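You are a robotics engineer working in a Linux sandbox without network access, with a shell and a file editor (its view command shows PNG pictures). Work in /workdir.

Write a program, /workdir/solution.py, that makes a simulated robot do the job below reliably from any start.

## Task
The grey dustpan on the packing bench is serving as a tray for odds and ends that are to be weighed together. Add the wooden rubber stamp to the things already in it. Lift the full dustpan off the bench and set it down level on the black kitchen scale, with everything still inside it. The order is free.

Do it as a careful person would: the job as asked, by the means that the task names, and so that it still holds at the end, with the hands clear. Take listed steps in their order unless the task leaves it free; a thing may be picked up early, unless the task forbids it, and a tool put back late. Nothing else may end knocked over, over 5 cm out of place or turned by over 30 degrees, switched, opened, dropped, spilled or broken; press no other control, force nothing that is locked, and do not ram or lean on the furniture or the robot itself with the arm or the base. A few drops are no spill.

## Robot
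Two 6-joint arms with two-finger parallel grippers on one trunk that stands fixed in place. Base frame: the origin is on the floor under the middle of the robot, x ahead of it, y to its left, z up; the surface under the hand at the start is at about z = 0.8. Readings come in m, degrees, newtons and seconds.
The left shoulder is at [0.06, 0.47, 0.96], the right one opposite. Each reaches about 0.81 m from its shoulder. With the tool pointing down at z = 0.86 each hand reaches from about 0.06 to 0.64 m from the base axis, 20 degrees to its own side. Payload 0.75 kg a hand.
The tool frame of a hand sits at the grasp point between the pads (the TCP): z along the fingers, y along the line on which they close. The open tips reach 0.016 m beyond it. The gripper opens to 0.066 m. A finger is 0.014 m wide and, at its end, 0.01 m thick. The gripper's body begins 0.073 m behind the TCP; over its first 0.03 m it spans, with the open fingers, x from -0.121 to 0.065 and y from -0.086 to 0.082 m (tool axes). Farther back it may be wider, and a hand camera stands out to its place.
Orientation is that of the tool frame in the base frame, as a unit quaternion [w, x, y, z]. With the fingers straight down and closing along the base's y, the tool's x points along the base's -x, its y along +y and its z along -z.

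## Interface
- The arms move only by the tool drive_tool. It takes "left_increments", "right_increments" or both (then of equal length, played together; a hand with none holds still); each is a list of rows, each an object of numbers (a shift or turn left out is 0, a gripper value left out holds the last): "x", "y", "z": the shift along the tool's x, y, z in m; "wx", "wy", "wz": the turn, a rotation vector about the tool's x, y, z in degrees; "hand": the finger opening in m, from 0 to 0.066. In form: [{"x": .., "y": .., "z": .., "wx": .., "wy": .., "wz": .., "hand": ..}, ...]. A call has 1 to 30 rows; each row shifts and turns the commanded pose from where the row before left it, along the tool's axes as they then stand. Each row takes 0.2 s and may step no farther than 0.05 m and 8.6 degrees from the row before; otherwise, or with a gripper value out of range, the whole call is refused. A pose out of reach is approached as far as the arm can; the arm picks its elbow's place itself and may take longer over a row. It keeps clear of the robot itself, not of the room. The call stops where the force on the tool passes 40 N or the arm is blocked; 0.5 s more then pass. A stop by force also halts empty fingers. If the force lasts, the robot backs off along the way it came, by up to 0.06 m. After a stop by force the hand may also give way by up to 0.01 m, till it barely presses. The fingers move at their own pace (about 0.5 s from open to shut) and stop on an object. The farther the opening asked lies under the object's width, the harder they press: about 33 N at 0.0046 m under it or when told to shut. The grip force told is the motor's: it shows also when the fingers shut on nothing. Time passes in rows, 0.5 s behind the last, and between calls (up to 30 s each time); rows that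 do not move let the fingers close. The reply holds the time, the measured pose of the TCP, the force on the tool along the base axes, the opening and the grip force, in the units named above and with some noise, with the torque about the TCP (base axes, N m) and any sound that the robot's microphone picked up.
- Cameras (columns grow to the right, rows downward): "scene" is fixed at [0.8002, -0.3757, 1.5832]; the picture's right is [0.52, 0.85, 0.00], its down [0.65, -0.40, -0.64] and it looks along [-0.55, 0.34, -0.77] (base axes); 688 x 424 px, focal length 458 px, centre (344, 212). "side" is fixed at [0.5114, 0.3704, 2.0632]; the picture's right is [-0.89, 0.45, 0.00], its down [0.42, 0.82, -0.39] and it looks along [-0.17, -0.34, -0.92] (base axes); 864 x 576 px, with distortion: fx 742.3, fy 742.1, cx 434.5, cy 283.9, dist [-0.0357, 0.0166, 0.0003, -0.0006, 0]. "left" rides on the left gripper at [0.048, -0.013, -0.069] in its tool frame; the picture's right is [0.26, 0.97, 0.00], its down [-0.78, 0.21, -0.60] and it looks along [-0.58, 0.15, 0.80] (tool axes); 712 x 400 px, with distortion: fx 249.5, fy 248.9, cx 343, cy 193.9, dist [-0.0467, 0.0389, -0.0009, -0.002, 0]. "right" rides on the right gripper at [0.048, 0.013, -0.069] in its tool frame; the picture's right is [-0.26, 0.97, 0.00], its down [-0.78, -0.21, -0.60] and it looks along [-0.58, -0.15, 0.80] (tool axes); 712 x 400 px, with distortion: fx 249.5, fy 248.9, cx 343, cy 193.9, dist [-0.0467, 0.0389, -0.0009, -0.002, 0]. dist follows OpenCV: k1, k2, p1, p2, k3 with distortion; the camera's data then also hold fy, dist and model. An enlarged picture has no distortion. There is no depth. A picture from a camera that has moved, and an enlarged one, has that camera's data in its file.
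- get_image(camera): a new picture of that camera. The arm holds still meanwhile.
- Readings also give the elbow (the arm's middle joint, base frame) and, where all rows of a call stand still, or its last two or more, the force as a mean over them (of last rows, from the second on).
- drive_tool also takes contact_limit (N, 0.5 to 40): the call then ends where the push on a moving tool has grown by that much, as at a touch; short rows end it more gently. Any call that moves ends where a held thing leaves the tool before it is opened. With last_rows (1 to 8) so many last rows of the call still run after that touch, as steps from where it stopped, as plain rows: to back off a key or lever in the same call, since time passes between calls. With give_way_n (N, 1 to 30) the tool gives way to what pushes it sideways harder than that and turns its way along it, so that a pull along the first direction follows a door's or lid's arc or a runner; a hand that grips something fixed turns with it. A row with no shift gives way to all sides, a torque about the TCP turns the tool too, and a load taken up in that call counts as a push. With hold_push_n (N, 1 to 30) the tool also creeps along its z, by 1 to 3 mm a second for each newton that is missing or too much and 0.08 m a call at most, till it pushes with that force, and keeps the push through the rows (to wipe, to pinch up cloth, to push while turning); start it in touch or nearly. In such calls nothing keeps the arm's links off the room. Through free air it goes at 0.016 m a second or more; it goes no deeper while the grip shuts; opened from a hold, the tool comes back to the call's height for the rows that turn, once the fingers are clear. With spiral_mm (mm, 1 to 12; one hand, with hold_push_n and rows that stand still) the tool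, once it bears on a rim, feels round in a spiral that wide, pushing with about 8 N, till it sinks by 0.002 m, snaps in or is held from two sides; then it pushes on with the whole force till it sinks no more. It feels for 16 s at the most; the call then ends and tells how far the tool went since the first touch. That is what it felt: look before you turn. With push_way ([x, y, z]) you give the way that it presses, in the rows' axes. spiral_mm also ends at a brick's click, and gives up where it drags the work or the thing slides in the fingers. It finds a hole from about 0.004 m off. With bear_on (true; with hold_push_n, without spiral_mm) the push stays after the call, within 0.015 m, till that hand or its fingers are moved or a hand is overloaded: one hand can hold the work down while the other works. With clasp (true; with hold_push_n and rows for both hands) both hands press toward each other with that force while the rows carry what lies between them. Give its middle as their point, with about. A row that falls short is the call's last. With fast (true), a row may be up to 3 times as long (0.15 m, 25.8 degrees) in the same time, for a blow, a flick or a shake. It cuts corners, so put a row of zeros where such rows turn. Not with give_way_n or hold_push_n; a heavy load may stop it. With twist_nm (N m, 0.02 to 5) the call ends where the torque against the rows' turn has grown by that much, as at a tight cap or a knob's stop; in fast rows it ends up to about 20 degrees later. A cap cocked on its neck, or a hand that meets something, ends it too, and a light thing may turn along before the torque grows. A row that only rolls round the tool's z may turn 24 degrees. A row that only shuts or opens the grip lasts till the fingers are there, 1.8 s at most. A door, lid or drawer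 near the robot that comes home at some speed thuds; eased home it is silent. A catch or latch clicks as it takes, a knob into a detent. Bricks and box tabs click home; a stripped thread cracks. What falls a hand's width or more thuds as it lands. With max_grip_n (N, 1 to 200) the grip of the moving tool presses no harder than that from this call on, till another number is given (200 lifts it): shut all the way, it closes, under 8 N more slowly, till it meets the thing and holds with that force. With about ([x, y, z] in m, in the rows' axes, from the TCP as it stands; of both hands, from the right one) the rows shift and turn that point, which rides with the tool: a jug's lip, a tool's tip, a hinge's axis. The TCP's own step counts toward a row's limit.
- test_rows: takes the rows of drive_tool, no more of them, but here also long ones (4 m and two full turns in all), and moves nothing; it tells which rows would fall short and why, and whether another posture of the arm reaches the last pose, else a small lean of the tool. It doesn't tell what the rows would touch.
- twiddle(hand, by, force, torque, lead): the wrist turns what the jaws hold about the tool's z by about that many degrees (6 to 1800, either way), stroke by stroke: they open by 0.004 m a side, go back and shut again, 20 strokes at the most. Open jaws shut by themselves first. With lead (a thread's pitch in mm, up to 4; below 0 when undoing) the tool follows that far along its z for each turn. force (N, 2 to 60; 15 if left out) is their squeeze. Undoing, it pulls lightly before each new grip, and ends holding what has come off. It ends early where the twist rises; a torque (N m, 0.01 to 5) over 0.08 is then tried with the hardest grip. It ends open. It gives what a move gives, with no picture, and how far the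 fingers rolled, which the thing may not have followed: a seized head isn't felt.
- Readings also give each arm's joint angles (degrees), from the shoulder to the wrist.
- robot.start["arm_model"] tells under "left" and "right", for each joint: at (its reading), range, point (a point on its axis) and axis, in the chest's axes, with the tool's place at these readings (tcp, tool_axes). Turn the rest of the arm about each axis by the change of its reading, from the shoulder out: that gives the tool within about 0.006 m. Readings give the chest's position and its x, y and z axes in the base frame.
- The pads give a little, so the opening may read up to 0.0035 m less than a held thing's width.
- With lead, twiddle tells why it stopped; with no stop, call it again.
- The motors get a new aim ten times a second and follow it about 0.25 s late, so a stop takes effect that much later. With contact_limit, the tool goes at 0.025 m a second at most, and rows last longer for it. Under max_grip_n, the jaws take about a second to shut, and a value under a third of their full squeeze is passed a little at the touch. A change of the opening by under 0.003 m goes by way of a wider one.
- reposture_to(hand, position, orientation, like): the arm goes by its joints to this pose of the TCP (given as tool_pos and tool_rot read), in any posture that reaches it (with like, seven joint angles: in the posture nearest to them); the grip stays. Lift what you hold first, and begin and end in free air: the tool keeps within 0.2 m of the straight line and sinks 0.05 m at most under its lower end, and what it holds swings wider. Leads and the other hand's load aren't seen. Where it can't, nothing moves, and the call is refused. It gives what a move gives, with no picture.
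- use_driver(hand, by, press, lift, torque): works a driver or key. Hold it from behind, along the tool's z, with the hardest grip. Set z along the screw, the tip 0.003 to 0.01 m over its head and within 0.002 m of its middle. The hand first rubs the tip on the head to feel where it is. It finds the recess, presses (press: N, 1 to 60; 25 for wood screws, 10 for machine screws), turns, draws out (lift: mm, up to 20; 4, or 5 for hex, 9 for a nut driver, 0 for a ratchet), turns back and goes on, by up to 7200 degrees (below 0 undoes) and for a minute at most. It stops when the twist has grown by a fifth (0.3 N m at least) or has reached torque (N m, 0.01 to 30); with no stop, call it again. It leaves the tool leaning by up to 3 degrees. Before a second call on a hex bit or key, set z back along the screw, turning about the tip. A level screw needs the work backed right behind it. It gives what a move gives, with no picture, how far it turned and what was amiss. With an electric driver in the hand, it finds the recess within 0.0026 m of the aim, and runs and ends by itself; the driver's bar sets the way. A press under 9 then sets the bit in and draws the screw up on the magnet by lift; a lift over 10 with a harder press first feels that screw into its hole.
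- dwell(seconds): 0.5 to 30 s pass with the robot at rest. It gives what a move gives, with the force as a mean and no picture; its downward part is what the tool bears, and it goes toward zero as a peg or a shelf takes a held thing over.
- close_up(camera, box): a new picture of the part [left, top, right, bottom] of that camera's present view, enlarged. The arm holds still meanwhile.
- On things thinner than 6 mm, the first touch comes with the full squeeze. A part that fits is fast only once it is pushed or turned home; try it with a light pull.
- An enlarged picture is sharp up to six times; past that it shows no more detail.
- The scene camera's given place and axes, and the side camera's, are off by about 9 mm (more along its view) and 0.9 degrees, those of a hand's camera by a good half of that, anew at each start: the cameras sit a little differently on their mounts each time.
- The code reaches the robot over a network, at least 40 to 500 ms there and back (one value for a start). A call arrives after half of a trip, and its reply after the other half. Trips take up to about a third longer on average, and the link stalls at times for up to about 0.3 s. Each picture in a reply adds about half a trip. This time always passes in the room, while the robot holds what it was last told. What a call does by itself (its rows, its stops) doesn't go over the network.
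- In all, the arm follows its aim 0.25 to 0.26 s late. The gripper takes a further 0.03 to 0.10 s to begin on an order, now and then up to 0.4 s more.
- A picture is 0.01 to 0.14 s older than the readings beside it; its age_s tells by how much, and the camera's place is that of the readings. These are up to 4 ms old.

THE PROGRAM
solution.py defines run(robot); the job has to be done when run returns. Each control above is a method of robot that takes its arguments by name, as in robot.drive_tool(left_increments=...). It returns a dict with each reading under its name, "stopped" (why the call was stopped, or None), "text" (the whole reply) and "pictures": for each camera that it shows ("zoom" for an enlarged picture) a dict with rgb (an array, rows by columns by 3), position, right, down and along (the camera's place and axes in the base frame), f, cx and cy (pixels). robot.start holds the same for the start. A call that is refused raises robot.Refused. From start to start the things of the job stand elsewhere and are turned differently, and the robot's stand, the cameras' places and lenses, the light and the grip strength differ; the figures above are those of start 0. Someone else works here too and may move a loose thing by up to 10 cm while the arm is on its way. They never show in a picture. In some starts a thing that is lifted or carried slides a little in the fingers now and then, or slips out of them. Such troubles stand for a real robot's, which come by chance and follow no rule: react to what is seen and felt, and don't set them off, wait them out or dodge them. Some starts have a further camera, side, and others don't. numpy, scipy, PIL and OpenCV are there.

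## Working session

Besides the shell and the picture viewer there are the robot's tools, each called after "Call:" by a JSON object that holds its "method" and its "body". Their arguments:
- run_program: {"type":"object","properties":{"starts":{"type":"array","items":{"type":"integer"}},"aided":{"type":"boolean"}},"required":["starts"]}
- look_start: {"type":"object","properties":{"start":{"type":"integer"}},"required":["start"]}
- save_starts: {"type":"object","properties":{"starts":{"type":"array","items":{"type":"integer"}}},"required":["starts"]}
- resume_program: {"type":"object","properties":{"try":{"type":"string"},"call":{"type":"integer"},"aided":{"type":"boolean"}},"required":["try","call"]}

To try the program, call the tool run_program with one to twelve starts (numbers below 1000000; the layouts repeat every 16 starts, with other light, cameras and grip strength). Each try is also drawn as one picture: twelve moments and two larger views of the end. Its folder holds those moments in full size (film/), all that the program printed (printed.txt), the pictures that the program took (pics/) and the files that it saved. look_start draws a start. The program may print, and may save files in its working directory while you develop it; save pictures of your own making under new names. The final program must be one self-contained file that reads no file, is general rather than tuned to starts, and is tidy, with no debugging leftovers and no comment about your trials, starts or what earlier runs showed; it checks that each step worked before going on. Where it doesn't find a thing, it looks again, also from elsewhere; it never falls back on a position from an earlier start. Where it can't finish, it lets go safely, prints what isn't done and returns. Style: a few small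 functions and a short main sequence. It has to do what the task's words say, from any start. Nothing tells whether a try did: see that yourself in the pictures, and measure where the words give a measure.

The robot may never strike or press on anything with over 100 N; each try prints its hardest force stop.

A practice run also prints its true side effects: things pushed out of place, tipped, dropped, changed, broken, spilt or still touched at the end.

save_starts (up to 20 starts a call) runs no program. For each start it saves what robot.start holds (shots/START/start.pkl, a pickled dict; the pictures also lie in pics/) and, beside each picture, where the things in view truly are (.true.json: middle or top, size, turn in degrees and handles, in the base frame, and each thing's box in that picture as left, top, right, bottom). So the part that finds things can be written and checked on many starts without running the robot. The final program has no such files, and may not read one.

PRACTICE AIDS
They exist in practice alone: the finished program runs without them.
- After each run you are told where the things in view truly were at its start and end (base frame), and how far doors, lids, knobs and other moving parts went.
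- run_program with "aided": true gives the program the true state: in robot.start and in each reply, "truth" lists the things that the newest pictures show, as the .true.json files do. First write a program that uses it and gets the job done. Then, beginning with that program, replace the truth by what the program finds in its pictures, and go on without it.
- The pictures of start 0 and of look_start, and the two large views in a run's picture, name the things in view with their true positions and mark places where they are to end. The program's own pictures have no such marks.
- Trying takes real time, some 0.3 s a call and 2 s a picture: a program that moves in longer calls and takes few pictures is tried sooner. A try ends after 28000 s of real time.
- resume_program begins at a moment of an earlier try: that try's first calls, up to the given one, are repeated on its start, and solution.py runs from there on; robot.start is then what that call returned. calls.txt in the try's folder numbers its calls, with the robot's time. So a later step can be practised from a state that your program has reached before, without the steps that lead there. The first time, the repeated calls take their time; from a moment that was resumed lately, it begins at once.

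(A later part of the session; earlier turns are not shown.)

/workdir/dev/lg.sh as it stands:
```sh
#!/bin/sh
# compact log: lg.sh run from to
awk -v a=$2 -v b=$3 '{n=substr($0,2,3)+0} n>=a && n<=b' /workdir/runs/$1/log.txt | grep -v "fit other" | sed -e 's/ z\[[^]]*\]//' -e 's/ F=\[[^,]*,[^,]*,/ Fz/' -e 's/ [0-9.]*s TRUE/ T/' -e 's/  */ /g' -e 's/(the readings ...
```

Call:
{"method": "run_program", "body": {"starts": [321,324,327,329,332,334], "aided": true}}

```text
start 321: the program ran to its end; ended at 290 s after 167 calls; force stops 0; side effects: none; picture: runs/030_start321/film.png
truly, at the start (base frame, m): rubber stamp middle [0.459, -0.114, 0.839], turned 12.0 degrees; dustpan top [0.4, 0.137, 0.805], turned 0.0 degrees; dustpan middle [0.362, 0.137, 0.832], turned 0.0 degrees; kitchen scale pan top [0.375, -0.282, 0.824], turned 0.0 degrees; marker pen middle [0.425, 0.087, 0.813], turned -90.0 degrees; empty tape core middle [0.4, 0.197, 0.828], turned -90.0 degrees; kitchen scale middle [0.375, -0.3, 0.812], turned 0.0 degrees; fragile label middle [0.548, -0.047, 0.801], turned -90.0 degrees; label backing sheet middle [0.585, -0.1, 0.8], turned -90.0 degrees; heavy label middle [0.621, -0.047, 0.801], turned -90.0 degrees; this way up label middle [0.548, -0.153, 0.801], turned -90.0 degrees; kitchen scale tare button middle [0.453, -0.406, 0.825], slid to -0.0 (shut 0.0, open 0.002); sponge middle [0.57, 0.34, 0.816]; spare tape roll middle [0.705, 0.11, 0.824], turned -90.0 degrees; checked label middle [0.621, -0.153, 0.801], turned -90.0 degrees; packing slip middle [0.56, -0.312, 0.8]
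truly, at the end (base frame, m): rubber stamp middle [0.399, -0.298, 0.853], turned -84.0 degrees; dustpan top [0.372, -0.264, 0.829], turned 0.0 degrees; dustpan middle [0.335, -0.264, 0.856], turned 0.0 degrees; kitchen scale pan top [0.375, -0.282, 0.824], turned 0.0 degrees; marker pen middle [0.397, -0.316, 0.837], turned -90.0 degrees; kitchen scale tare button middle [0.453, -0.406, 0.825], slid to -0.0 (shut 0.0, open 0.002); kitchen scale middle [0.375, -0.3, 0.812], turned 0.0 degrees; empty tape core middle [0.371, -0.203, 0.852], turned -92.0 degrees
truly, parts that move: kitchen scale tare button slides from 0 (shut) to 2 (open) mm: -0 at the start, -0 to -0 on the way, -0 at the end; top desk pedestal drawer slides from 0 (shut) to 455 (open) mm: 0 at the start, 0 to 0 on the way, 0 at the end
Looking again, since the stamp slipped out of the fingers.
Done: the dustpan is on the scale, with the stamp and its other things in it.

start 324: the program ran to its end; ended at 353 s after 195 calls; force stops 0; side effects: none; picture: runs/030_start324/film.png
truly, at the start (base frame, m): rubber stamp middle [0.442, 0.011, 0.839], turned -22.0 degrees; dustpan top [0.45, 0.187, 0.805], turned 0.0 degrees; dustpan middle [0.412, 0.187, 0.832], turned 0.0 degrees; kitchen scale pan top [0.425, -0.232, 0.824], turned 0.0 degrees; empty tape core middle [0.45, 0.248, 0.828], turned -90.0 degrees; marker pen middle [0.475, 0.137, 0.813], turned -90.0 degrees; kitchen scale middle [0.425, -0.25, 0.812], turned 0.0 degrees; sponge middle [0.62, 0.39, 0.816]; fragile label middle [0.598, 0.003, 0.801], turned -90.0 degrees; spare tape roll middle [0.755, 0.16, 0.824], turned -90.0 degrees; heavy label middle [0.671, 0.003, 0.801], turned -90.0 degrees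; label backing sheet middle [0.635, -0.05, 0.8], turned -90.0 degrees; this way up label middle [0.598, -0.103, 0.801], turned -90.0 degrees; kitchen scale tare button middle [0.503, -0.356, 0.825], slid to -0.0 (shut 0.0, open 0.002)
truly, at the end (base frame, m): rubber stamp middle [0.441, -0.236, 0.853], turned -84.0 degrees; dustpan top [0.429, -0.205, 0.829], turned 0.0 degrees; dustpan middle [0.391, -0.205, 0.856], turned 0.0 degrees; kitchen scale pan top [0.425, -0.232, 0.824], turned 0.0 degrees; kitchen scale tare button middle [0.503, -0.356, 0.825], slid to -0.0 (shut 0.0, open 0.002); marker pen middle [0.447, -0.255, 0.836], turned -90.0 degrees; kitchen scale middle [0.425, -0.25, 0.812], turned 0.0 degrees
truly, parts that move: kitchen scale tare button slides from 0 (shut) to 2 (open) mm: -0 at the start, -0 to -0 on the way, -0 at the end; top desk pedestal drawer slides from 0 (shut) to 455 (open) mm: 0 at the start, 0 to 0 on the way, 0 at the end
Looking again, since the stamp slipped out of the fingers.
Looking again, since the stamp is not where it was seen.
Done: the dustpan is on the scale, with the stamp and its other things in it.

start 327: the program ran to its end; ended at 422 s after 222 calls; force stops 0; side effects: none; picture: runs/030_start327/film.png
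truly, at the start (base frame, m): rubber stamp middle [0.437, -0.103, 0.839], turned 53.0 degrees; dustpan top [0.4, 0.137, 0.805], turned 0.0 degrees; dustpan middle [0.362, 0.137, 0.832], turned 0.0 degrees; kitchen scale pan top [0.375, -0.282, 0.824], turned 0.0 degrees; empty tape core middle [0.4, 0.197, 0.828], turned -90.0 degrees; marker pen middle [0.425, 0.087, 0.813], turned -90.0 degrees; kitchen scale middle [0.375, -0.3, 0.812], turned 0.0 degrees; fragile label middle [0.548, -0.047, 0.801], turned -90.0 degrees; this way up label middle [0.548, -0.153, 0.801], turned -90.0 degrees; sponge middle [0.57, 0.34, 0.816]; kitchen scale tare button middle [0.453, -0.406, 0.825], slid to -0.0 (shut 0.0, open 0.002); label backing sheet middle [0.585, -0.1, 0.8], turned -90.0 degrees; packing slip middle [0.56, -0.312, 0.8]; heavy label middle [0.621, -0.047, 0.801], turned -90.0 degrees; checked label middle [0.621, -0.153, 0.801], turned -90.0 degrees; spare tape roll middle [0.705, 0.11, 0.824], turned -90.0 degrees
truly, at the end (base frame, m): rubber stamp middle [0.389, -0.292, 0.853], turned -96.0 degrees; dustpan top [0.377, -0.257, 0.829], turned 0.0 degrees; dustpan middle [0.339, -0.256, 0.856], turned 0.0 degrees; kitchen scale pan top [0.375, -0.282, 0.824], turned 0.0 degrees; marker pen middle [0.397, -0.308, 0.836], turned -90.0 degrees; kitchen scale tare button middle [0.453, -0.406, 0.825], slid to -0.0 (shut 0.0, open 0.002); kitchen scale middle [0.375, -0.3, 0.812], turned 0.0 degrees; empty tape core middle [0.376, -0.198, 0.852], turned -89.0 degrees
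truly, parts that move: kitchen scale tare button slides from 0 (shut) to 2 (open) mm: -0 at the start, -0 to -0 on the way, -0 at the end; top desk pedestal drawer slides from 0 (shut) to 455 (open) mm: 0 at the start, 0 to 0 on the way, 0 at the end
Looking again, since the stamp slipped out of the fingers.
Looking again, since the dustpan slipped out of the fingers.
Done: the dustpan is on the scale, with the stamp and its other things in it.

start 329: the program ran to its end; ended at 295 s after 166 calls; force stops 1, the hardest at 40 N; side effects: none; picture: runs/030_start329/film.png
truly, at the start (base frame, m): rubber stamp middle [0.459, -0.071, 0.839], turned -13.0 degrees; dustpan top [0.45, 0.137, 0.805], turned 0.0 degrees; dustpan middle [0.412, 0.137, 0.832], turned 0.0 degrees; kitchen scale pan top [0.425, -0.282, 0.824], turned 0.0 degrees; empty tape core middle [0.45, 0.197, 0.828], turned -90.0 degrees; kitchen scale middle [0.425, -0.3, 0.812], turned 0.0 degrees; marker pen middle [0.475, 0.087, 0.813], turned -90.0 degrees; kitchen scale tare button middle [0.503, -0.406, 0.825], slid to -0.0 (shut 0.0, open 0.002); this way up label middle [0.598, -0.153, 0.801], turned -90.0 degrees; packing slip middle [0.61, -0.312, 0.8]; fragile label middle [0.598, -0.047, 0.801], turned -90.0 degrees; label backing sheet middle [0.635, -0.1, 0.8], turned -90.0 degrees; checked label middle [0.671, -0.153, 0.801], turned -90.0 degrees; sponge middle [0.62, 0.34, 0.816]; heavy label middle [0.671, -0.047, 0.801], turned -90.0 degrees; packing slip middle [0.61, -0.475, 0.8]
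truly, at the end (base frame, m): rubber stamp middle [0.407, -0.295, 0.867], turned -83.0 degrees; dustpan top [0.426, -0.257, 0.829], turned 0.0 degrees; dustpan middle [0.389, -0.257, 0.856], turned 0.0 degrees; kitchen scale pan top [0.425, -0.282, 0.824], turned 0.0 degrees; marker pen middle [0.45, -0.307, 0.837], turned -90.0 degrees; kitchen scale middle [0.425, -0.3, 0.812], turned 0.0 degrees; kitchen scale tare button middle [0.503, -0.406, 0.825], slid to -0.0 (shut 0.0, open 0.002); empty tape core middle [0.424, -0.197, 0.852], turned -90.0 degrees
truly, parts that move: kitchen scale tare button slides from 0 (shut) to 2 (open) mm: -0 at the start, -0 to -0 on the way, -0 at the end; top desk pedestal drawer slides from 0 (shut) to 455 (open) mm: 0 at the start, 0 to 0 on the way, 0 at the end
Looking again, since the stamp slipped out of the fingers.
Looking again, since the left arm was stopped: stopped in row 4 (left hand): the force on the tool passed its limit at 40 N (the readings are from after the stop); the commanded pose is now the measured one.
Done: the dustpan is on the scale, with the stamp and its other things in it.

start 332: the program ran to its end; ended at 404 s after 225 calls; force stops 1, the hardest at 40 N; side effects: label sheet was pushed out of place; picture: runs/030_start332/film.png
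truly, at the start (base frame, m): rubber stamp middle [0.481, -0.05, 0.839], turned -86.0 degrees; dustpan top [0.4, 0.137, 0.805], turned 0.0 degrees; dustpan middle [0.362, 0.137, 0.832], turned 0.0 degrees; kitchen scale pan top [0.375, -0.282, 0.824], turned 0.0 degrees; empty tape core middle [0.4, 0.198, 0.828], turned -90.0 degrees; marker pen middle [0.425, 0.087, 0.813], turned -90.0 degrees; kitchen scale middle [0.375, -0.3, 0.812], turned 0.0 degrees; fragile label middle [0.548, -0.047, 0.801], turned -90.0 degrees; this way up label middle [0.548, -0.153, 0.801], turned -90.0 degrees; kitchen scale tare button middle [0.453, -0.406, 0.825], slid to -0.0 (shut 0.0, open 0.002); sponge middle [0.57, 0.34, 0.816]; heavy label middle [0.621, -0.047, 0.801], turned -90.0 degrees; label backing sheet middle [0.585, -0.1, 0.8], turned -90.0 degrees; packing slip middle [0.56, -0.312, 0.8]; spare tape roll middle [0.705, 0.11, 0.824], turned -90.0 degrees; checked label middle [0.621, -0.153, 0.801], turned -90.0 degrees
truly, at the end (base frame, m): rubber stamp middle [0.383, -0.323, 0.843], turned -157.0 degrees; dustpan top [0.397, -0.278, 0.829], turned 7.0 degrees; dustpan middle [0.359, -0.283, 0.856], turned 7.0 degrees; kitchen scale pan top [0.398, -0.304, 0.824], turned 8.0 degrees; kitchen scale middle [0.4, -0.322, 0.812], turned 8.0 degrees; kitchen scale tare button middle [0.492, -0.417, 0.825], slid to -0.0 (shut 0.0, open 0.002); marker pen middle [0.469, -0.317, 0.836], turned -79.0 degrees; empty tape core middle [0.388, -0.218, 0.852], turned -83.0 degrees
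truly, parts that move: kitchen scale tare button slides from 0 (shut) to 2 (open) mm: -0 at the start, -0 to -0 on the way, -0 at the end; front flap of the spare carton turns from 90 (shut) to 0 (open) degrees: -6 at the start, -6 to -6 on the way, -6 at the end
Looking again, since the stamp slipped out of the fingers.
Looking again, since the right arm was stopped: stopped in row 3 (right hand): the force on the tool passed its limit at 40 N (the readings are from after the stop); the commanded pose is now the measured one.
Looking again, since the fingers missed the stamp.
Looking again, since the right arm was stopped: stopped in row 4 (right hand): the held thing left the tool; the commanded pose is now the measured one.
Looking again, since the fingers missed the stamp.
Done: the dustpan is on the scale, with the stamp and its other things in it.

start 334: the program ran to its end; ended at 312 s after 165 calls; force stops 0; side effects: none; picture: runs/030_start334/film.png
truly, at the start (base frame, m): rubber stamp middle [0.427, -0.045, 0.839], turned -162.0 degrees; dustpan top [0.4, 0.137, 0.805], turned 0.0 degrees; dustpan middle [0.362, 0.137, 0.832], turned 0.0 degrees; kitchen scale pan top [0.375, -0.282, 0.824], turned 0.0 degrees; empty tape core middle [0.4, 0.198, 0.828], turned -90.0 degrees; marker pen middle [0.425, 0.087, 0.813], turned -90.0 degrees; kitchen scale middle [0.375, -0.3, 0.812], turned 0.0 degrees; this way up label middle [0.548, -0.153, 0.801], turned -90.0 degrees; fragile label middle [0.548, -0.047, 0.801], turned -90.0 degrees; label backing sheet middle [0.585, -0.1, 0.8], turned -90.0 degrees; kitchen scale tare button middle [0.453, -0.406, 0.825], slid to -0.0 (shut 0.0, open 0.002); checked label middle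 [0.621, -0.153, 0.801], turned -90.0 degrees; packing slip middle [0.56, -0.312, 0.8]; heavy label middle [0.621, -0.047, 0.801], turned -90.0 degrees; sponge middle [0.57, 0.34, 0.816]; spare tape roll middle [0.705, 0.11, 0.824], turned -90.0 degrees
truly, at the end (base frame, m): rubber stamp middle [0.406, -0.281, 0.853], turned 92.0 degrees; dustpan top [0.378, -0.256, 0.829], turned 0.0 degrees; dustpan middle [0.34, -0.256, 0.856], turned 0.0 degrees; kitchen scale pan top [0.375, -0.282, 0.824], turned 0.0 degrees; marker pen middle [0.404, -0.305, 0.837], turned -89.0 degrees; kitchen scale tare button middle [0.453, -0.406, 0.825], slid to -0.0 (shut 0.0, open 0.002); kitchen scale middle [0.375, -0.3, 0.812], turned 0.0 degrees; empty tape core middle [0.376, -0.183, 0.852], turned -90.0 degrees
truly, parts that move: kitchen scale tare button slides from 0 (shut) to 2 (open) mm: -0 at the start, -0 to -0 on the way, -0 at the end
Looking again, since the stamp slipped out of the fingers.
Done: the dustpan is on the scale, with the stamp and its other things in it.
```

```bash
cd /workdir; dev/lg.sh 030_start329 28 62 190 | grep -v "fit pan\|fit scale" | tail -22; echo; dev/lg.sh 030_start332 28 130 190 | grep -v "fit pan\|fit scale\|fit stamp scene\|grip 0.066" | head -60
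```

```text
[ 36 69.7] left move (240 470 1130 | 0.0 -30.0 0.0) n=2 miss=[-0.6 0.5 0.3 -0.4 -0. 0.1] w=0.0252 g=0.1 Fz -9.5]
[ 40 69.7] fit stamp side q=0.70 (419 -45 853 | 0.7 0.2 -23.7) T yaw -24.0 tilt 0 h[0.426, -0.048, 0.861]
[ 40 69.7] fit stamp side q=0.31 (403 -41 817 | -116.7 44.4 91.7) T yaw -24.0 tilt 0 h[0.426, -0.048, 0.861]
[ 41 69.7] fit stamp side q=0.70 (421 -41 840 | -0.8 0.3 -23.9) d[ 0 -2 8 0 0 0] T yaw -24.0 tilt 0 h[0.426, -0.048, 0.861]
[ 41 69.7] fit stamp side q=0.71 (421 -39 834 | -0.9 0.4 -23.9) d[0 0 2 0 0 0] T yaw -24.0 tilt 0 h[0.426, -0.048, 0.861]
[ 42 69.7] plan left tool (418 -47 861 | -15.7 -27.2 -58.6) -> (423 104 865 | -31.3 -18.1 -116.8) place (423 104 865 | 0.0 0.0 -83.9) 0.3s
[ 43 81.4] left grip 0.066 moved=[-0.1 1.4 3.4 0.4 -0.4 0.1] w=0.0661 g=0.2 Fz -1.7]
[ 46 88.9] left move (396 -8 939 | -15.7 -27.2 -58.6) n=1 miss=[-2.2 0.2 -0.8 0.7 0.5 -0.6] w=0.0661 g=0.0 Fz -1.4]
[ 47 88.9] fit stamp left q=0.69 (430 -58 855 | 1.1 1.7 -24.9) d[ 12 -11 -6 1 1 -1] T yaw -24.0 tilt 0 h[0.426, -0.048, 0.861]
[ 48 88.9] fit stamp side q=0.69 (421 -40 840 | -0.8 0.3 -23.9) d[-1 -2 8 0 0 0] T yaw -24.0 tilt 0 h[0.426, -0.048, 0.861]
[ 48 88.9] fit stamp side q=0.70 (421 -39 834 | -0.9 0.3 -23.9) d[ 0 -1 3 0 0 0] T yaw -24.0 tilt 0 h[0.426, -0.048, 0.861]
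[ 49 92.8] left move (417 -34 903 | -15.7 -27.2 -58.6) n=1 miss=[-0.5 -2.3 -0.5 -0.1 -0.1 -0.3] w=0.0661 g=0.1 Fz -0.7]
[ 50 92.8] fit stamp left q=0.69 (428 -55 858 | 1.0 1.6 -25.0) d[-2 3 2 0 0 0] T yaw -24.0 tilt 0 h[0.426, -0.048, 0.861]
[ 51 94.9] left move (421 -42 884 | -15.7 -27.2 -58.6) n=1 miss=[ 0.2 -0.3 1.1 -0. 0.2 -0.3] w=0.0661 g=0.0 Fz 0.4]
[ 52 94.9] fit stamp left q=0.68 (427 -54 859 | 1.2 1.6 -25.4) d[-1 1 1 0 0 0] T yaw -24.0 tilt 0 h[0.426, -0.048, 0.861]
[ 53 96.8] left grip 0.066 moved=[ 1. -0.6 -0.4 -0.1 -0.1 0.1] w=0.0661 g=0.1 Fz 1.3]
[ 54 98.0] left move (427 -54 859 | -15.7 -27.2 -58.6) n=1 miss=[ 2.3 1.7 -0.7 0.1 -0.2 0.4] w=0.0661 g=0.1 Fz 1.5]
[ 55 99.8] left grip 0 moved=[ 0.2 -1.4 0.4 -0.3 0. 0. ] w=0.0295 g=32.4 Fz 1.9]
[ 56 99.8] fit stamp side q=0.37 (424 -39 836 | -2.2 1.0 -25.5) d[ 2 -1 4 -1 1 -2] T yaw -23.0 tilt 1 h[0.428, -0.047, 0.861]
[ 56 99.8] fit stamp side q=0.37 (424 -38 833 | -1.7 0.6 -25.4) d[ 2 0 1 -1 0 -1] T yaw -23.0 tilt 1 h[0.428, -0.047, 0.861]
[ 58 104.9] left move (430 -54 930 | -15.6 -27.5 -58.2) n=2 miss=[ 0.5 -0.2 -0.1 0.3 -0. -0. ] w=0.0295 g=32.4 Fz -8.8]
[ 62 111.9] left move (433 97 934 | -30.7 -18.7 -115.1) n=4 miss=[ 0.3 0.1 0.3 0.2 -0. 0.1] w=0.0295 g=32.2 Fz -1.4]

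[ 28 52.8] FAULT drop 0
[ 30 56.0] PRINT Looking again, since the stamp slipped out of the fingers.
[ 31 57.5] right grip 0.025 moved=[ 0. -0.2 0.1 -0.1 0.1 0.1] w=0.0250 g=0.1 Fz -3.6]
[ 34 64.2] right move (240 -470 1130 | 0.0 -30.0 0.0) n=2 miss=[-4.7 -0.6 2.6 0.5 -0.5 -0.5] w=0.0250 g=0.1 Fz -7.7]
[ 40 64.2] plan right tool (512 -166 823 | 31.9 -24.5 101.3) -> (380 73 827 | 27.4 -27.4 86.9) place (380 73 820 | 89.8 7.3 7.3) 0.2s
[ 44 86.3] right move (526 -216 897 | 31.9 -24.5 101.3) n=1 miss=[ 0.8 -1.9 5.4 -0.2 -0.5 0.7] w=0.0659 g=0.1 Fz 4.6]
[ 45 86.3] fit stamp right q=0.62 (509 -159 802 | 89.9 19.5 17.9) d[ -4 8 -14 1 1 -1] T yaw -156.0 tilt 89 h[0.513, -0.168, 0.816]
[ 47 90.7] right move (517 -189 854 | 31.9 -24.5 101.3) n=1 miss=[1.6 1.5 0.2 0.1 0. 0.3] w=0.0659 g=0.0 Fz 5.6]
[ 48 90.7] fit stamp right q=0.57 (509 -159 805 | 89.9 19.5 19.0) d[ 0 0 2 0 -1 1] T yaw -156.0 tilt 89 h[0.513, -0.168, 0.816]
[ 49 94.0] right move (514 -176 836 | 31.9 -24.5 101.3) n=1 miss=[-0.9 -1.1 0.9 0. 0.1 -0.2] w=0.0660 g=0.4 Fz 8.3]
[ 50 94.0] fit stamp right q=0.58 (509 -159 806 | 90.1 19.4 19.8) d[ 0 0 1 0 -1 0] T yaw -156.0 tilt 89 h[0.513, -0.168, 0.816]
[ 52 98.5] STOPPED stopped in row 3 (right hand): the force on the tool passed its limit at 40 N 
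[ 52 98.5] PRINT Looking again, since the right arm was stopped: stopped in row 3 (right hand): the force on the tool passed its limit at 40 N 
[ 54 105.3] right move (240 -470 1130 | 0.0 -30.0 0.0) n=1 miss=[-5.2 0.5 2.6 0.9 -2. 0.5] w=0.0659 g=0.1 Fz -6.4]
[ 60 105.3] plan right tool (512 -166 823 | 31.9 -24.5 101.3) -> (381 73 827 | 27.4 -27.4 86.9) place (381 73 820 | 89.8 7.3 7.3) 0.2s
[ 64 123.9] right move (526 -216 897 | 31.9 -24.5 101.3) n=1 miss=[ 0.9 -0.8 4. -0.2 -0.5 0.5] w=0.0659 g=0.1 Fz 5.0]
[ 65 123.9] fit stamp right q=0.61 (508 -159 802 | 90.1 19.5 17.9) d[ -4 8 -15 1 1 -1] T yaw -156.0 tilt 89 h[0.513, -0.168, 0.816]
[ 67 128.2] right move (517 -189 853 | 31.9 -24.5 101.3) n=1 miss=[-0.9 1. -1.1 0.1 -0.2 0.3] w=0.0659 g=0.0 Fz 4.6]
[ 68 128.2] fit stamp right q=0.56 (509 -159 805 | 90.2 19.3 19.0) d[ 0 0 3 0 -1 1] T yaw -156.0 tilt 89 h[0.513, -0.168, 0.816]
[ 69 134.4] right move (513 -176 836 | 31.9 -24.5 101.3) n=1 miss=[-0.7 -3.1 0.6 -0.1 0.3 0. ] w=0.0660 g=0.3 Fz 5.3]
[ 70 134.4] fit stamp right q=0.58 (509 -159 806 | 90.0 19.1 19.8) d[ 1 0 2 0 -1 0] T yaw -156.0 tilt 89 h[0.513, -0.168, 0.816]
[ 73 140.5] right move (509 -159 813 | 31.9 -24.5 101.3) n=2 miss=[10. -4.6 23.1 1.3 -0.6 -1.7] w=0.0660 g=0.3 Fz 18.7]
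[ 74 141.8] right grip 0 moved=[-6.3 12.4 -1.5 0.7 -0.3 1.5] w=0.0000 g=24.1 Fz 13.7]
[ 74 141.8] PRINT Looking again, since the fingers missed the stamp.
[ 75 142.9] right grip 0.025 moved=[ 0.7 -1.2 -6.1 -0.4 0.3 -0.5] w=0.0242 g=0.1 Fz 7.9]
[ 78 151.4] right move (240 -470 1130 | 0.0 -30.0 0.0) n=1 miss=[-3.4 0.9 3.9 0.9 -1.7 0.6] w=0.0251 g=0.0 Fz -6.9]
[ 84 151.4] plan right tool (517 -185 823 | 27.4 -27.4 86.9) -> (382 71 827 | 27.4 -27.4 86.9) place (382 71 820 | 89.5 11.1 11.1) 0.2s
[ 88 175.4] right move (517 -237 897 | 27.4 -27.4 86.9) n=1 miss=[ 2.2 1.5 5.5 -0.1 -0.3 0.3] w=0.0656 g=0.0 Fz 5.0]
[ 89 175.4] fit stamp right q=0.64 (515 -176 802 | 91.2 11.0 11.1) d[ -2 9 -14 2 0 0] T yaw -166.0 tilt 89 h[0.518, -0.188, 0.816]
[ 91 182.5] right move (515 -208 854 | 27.4 -27.4 86.9) n=1 miss=[ 0.1 2.2 0.1 0.1 -0.3 0.3] w=0.0656 g=0.1 Fz 5.8]
[ 92 182.5] fit stamp right q=0.60 (515 -181 809 | 90.1 13.4 11.7) d[ 0 -5 7 -1 1 2] T yaw -166.0 tilt 89 h[0.518, -0.188, 0.816]
[ 93 186.3] right move (515 -198 840 | 27.4 -27.4 86.9) n=1 miss=[-2.3 -1.4 -2.5 0.1 0.6 -0.2] w=0.0656 g=0.1 Fz 4.5]
[ 94 186.3] fit stamp right q=0.59 (515 -179 808 | 90.9 12.6 12.0) d[ 0 3 -1 1 -1 0] T yaw -166.0 tilt 89 h[0.518, -0.188, 0.816]
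[ 97 191.7] right move (515 -179 814 | 27.4 -27.4 86.9) n=2 miss=[ 9.9 -7.4 19.8 0.9 -0.3 -1.7] w=0.0658 g=1.2 Fz 16.0]
[ 98 193.0] right grip 0 moved=[-4.3 10.2 1.8 0.3 -0.2 0.7] w=0.0236 g=30.4 Fz 12.9]
[100 195.6] STOPPED stopped in row 4 (right hand): the held thing left the tool
[100 195.6] PRINT Looking again, since the right arm was stopped: stopped in row 4 (right hand): the held thing left the tool
[101 197.6] right grip 0.025 moved=[ 0.3 0.2 0. 0.1 -0.1 -0.1] w=0.0251 g=0.0 Fz -0.6]
[104 205.1] right move (240 -470 1130 | 0.0 -30.0 0.0) n=1 miss=[-5.1 0. 4.7 0.7 -1.8 0.4] w=0.0251 g=0.0 Fz -6.6]
[110 205.1] plan right tool (523 -191 823 | 27.4 -27.4 86.9) -> (384 71 827 | 27.4 -27.4 86.9) place (384 71 820 | 89.4 12.3 12.3) 0.2s
[114 223.8] right move (523 -243 897 | 27.4 -27.4 86.9) n=1 miss=[ 2.3 2.2 5.8 -0.5 -0.4 0.3] w=0.0656 g=0.1 Fz 5.3]
[115 223.8] fit stamp right q=0.53 (522 -185 805 | 89.4 13.2 13.1) d[ -1 6 -12 0 0 1] T yaw -164.0 tilt 89 h[0.524, -0.193, 0.816]
[117 229.1] right move (522 -216 856 | 27.4 -27.4 86.9) n=1 miss=[-0. -0.8 -0.2 0.2 0.3 0.3] w=0.0656 g=0.1 Fz 4.7]
[118 229.1] fit stamp right q=0.51 (522 -185 807 | 90.3 13.9 15.0) d[ 0 0 2 1 -1 2] T yaw -164.0 tilt 89 h[0.524, -0.193, 0.816]
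[119 231.7] right move (522 -202 838 | 27.4 -27.4 86.9) n=1 miss=[-2.6 -1.2 -1.5 -0. 0.4 0.2] w=0.0658 g=0.8 Fz 6.7]
[120 231.7] fit stamp right q=0.51 (523 -183 806 | 91.3 14.3 13.9) d[ 1 2 -1 1 1 0] T yaw -164.0 tilt 89 h[0.524, -0.193, 0.816]
[123 236.4] right move (523 -183 813 | 27.4 -27.4 86.9) n=2 miss=[10.7 -6.8 23.6 0.8 -0.9 -1.7] w=0.0660 g=0.5 Fz 19.3]
[124 237.7] right grip 0 moved=[-3.8 13. -1.8 0.8 -0.4 1.2] w=0.0000 g=23.8 Fz 13.7]
[124 237.7] PRINT Looking again, since the fingers missed the stamp.
[125 238.8] right grip 0.025 moved=[ 0.2 0.2 -0.4 -0.1 -0.2 0.2] w=0.0246 g=0.0 Fz 13.3]
[128 246.9] right move (240 -470 1130 | 0.0 -30.0 0.0) n=1 miss=[-2.4 1. 3.3 0.5 -1.6 0.4] w=0.0248 g=0.0 Fz -6.8]
```

View /workdir/runs/030_start332/film.png

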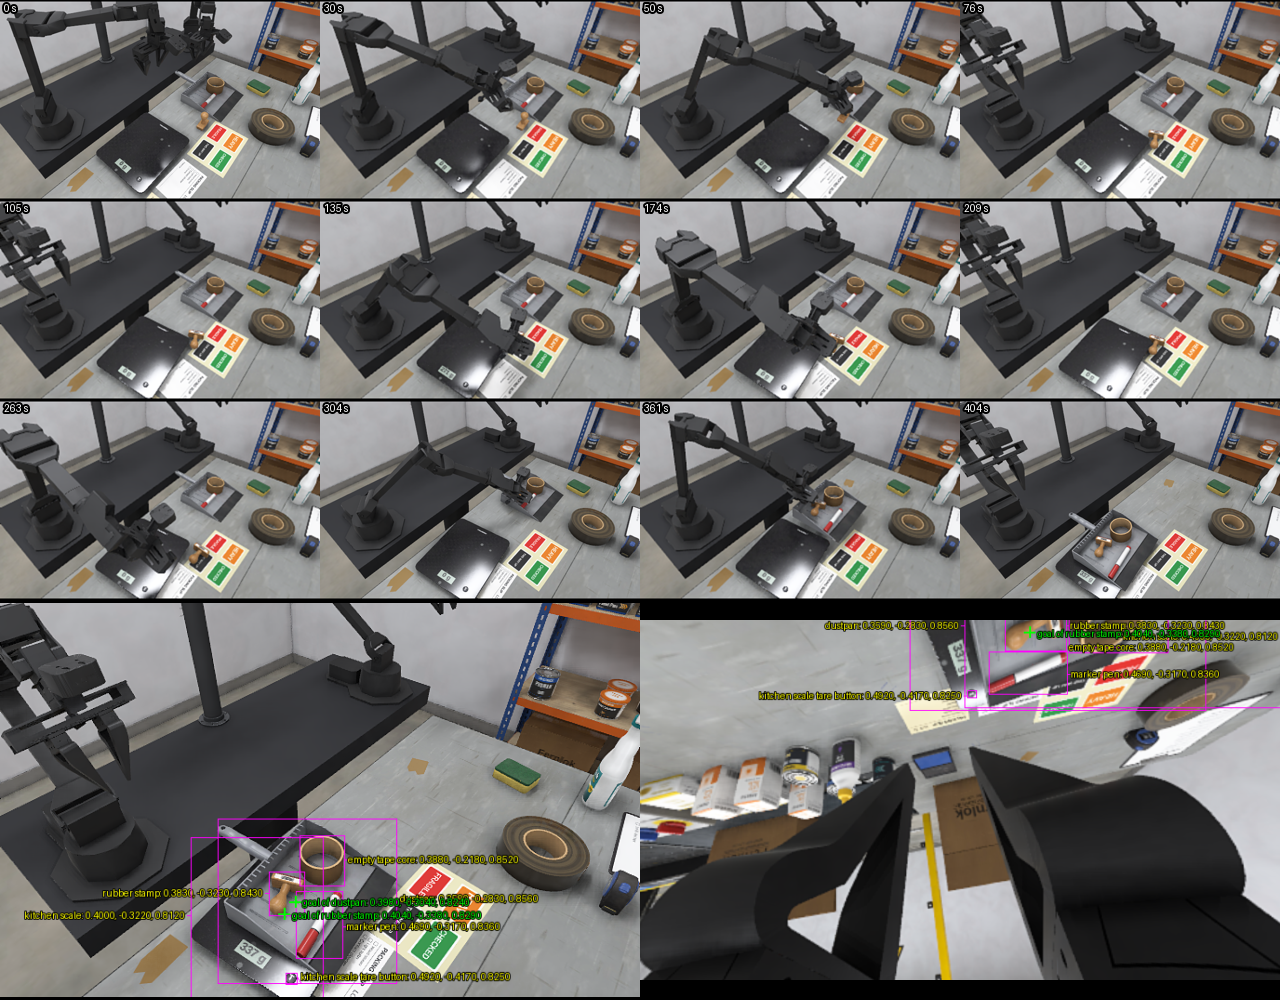

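```bash
cd /workdir; grep -n "STOPPED" runs/030_start329/log.txt | cut -c1-60; dev/lg.sh 030_start329 62 74 200 | grep -v "fit pan\|fit scale" | head -14
```

```text
40:[ 34  64.0] STOPPED stopped in row 4 (left hand): the for
[ 62 111.9] left move (433 97 934 | -30.7 -18.7 -115.1) n=4 miss=[ 0.3 0.1 0.3 0.2 -0. 0.1] w=0.0295 g=32.2 Fz -1.4]
[ 64 111.9] fit stamp side q=0.55 (433 119 905 | -1.1 0.2 -81.5) d[ 6 1 -3 0 0 2] T yaw -82.0 tilt 1 h[0.437, 0.102, 0.938]
[ 64 111.9] fit stamp side q=0.55 (433 118 907 | -0.7 0.3 -81.8) d[6 0 0 0 0 2] T yaw -82.0 tilt 1 h[0.437, 0.102, 0.938]
[ 65 122.0] left move (428 98 877 | -31.1 -18.1 -117.1) n=1 miss=[ 1.5 -2.5 4. -0.3 -0. 0.4] w=0.0295 g=32.0 Fz 6.2]
[ 67 126.6] after touch TRUE yaw -83.0 tilt 1 h[0.433, 0.1, 0.865]
[ 69 131.4] after touch TRUE yaw -83.0 tilt 1 h[0.433, 0.099, 0.865]
[ 69 131.4] left touch moved=[ -0.3 -1.8 -20.9 -0.6 0.1 0.1] w=0.0295 g=32.4 Fz 7.8] 
[ 70 132.9] left grip 0.0545 moved=[ 0. -0.1 0.1 0. 0. 0. ] w=0.0548 g=0.0 Fz 0.5]
[ 74 142.2] left move (240 470 1130 | 0.0 -30.0 0.0) n=2 miss=[-4.4 1.1 3.9 -0.3 -1.3 0.2] w=0.0548 g=0.0 Fz -13.6]
```

```bash
cd /workdir; ls; ls src dev; cat build.sh; wc -l src/*
```

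```text
__pycache__
build.sh
dev
pics
runs
shots
solution.py
solution_clean_v1.py
src
src_ctx3
src_ctx4
src_ctx5
src_v1
src_v2
start0
summ.py
dev:
ba.py
base.py
e1.py
e2.py
e3.py
e4.py
fault_drop.py
fault_mix.py
fault_move.py
fitf.py
fl.sh
fv.py
geom.py
harness.py
kin.py
lg.sh
lib.py
models.py
mont.py
mv.py
mv2.py
pm.py
sm.py
stamprows.pkl
t1.py
t10.py
t11.py
t12.py
t13.py
t14.py
t15.py
t16.py
t17.py
t18.py
t19.py
t2.py
t20.py
t21.py
t22.py
t23.py
t24.py
t25.py
t26.py
t27.py
t28.py
t29.py
t3.py
t30.py
t31.py
t32.py
t33.py
t4.py
t40.py
t41.py
t42.py
t43.py
t44.py
t45.py
t46.py
t5.py
t6.py
t7.py
t8.py
t9.py
tune.py
tv.py
vision.py
x0.py
x1.py

src:
0_head.py
1_poses.py
2_shapes.py
3_vision.py
4_chain.py
5_arm.py
6_find.py
7_steps.py
#!/bin/sh
cd /workdir && cat src/*.py > solution.py && if [ "$1" = dev ]; then cat dev/harness.py >> solution.py; fi; python3 -m py_compile solution.py && wc -l solution.py
   20 src/0_head.py
   50 src/1_poses.py
  125 src/2_shapes.py
  149 src/3_vision.py
   39 src/4_chain.py
  122 src/5_arm.py
  244 src/6_find.py
  226 src/7_steps.py
  975 total
```

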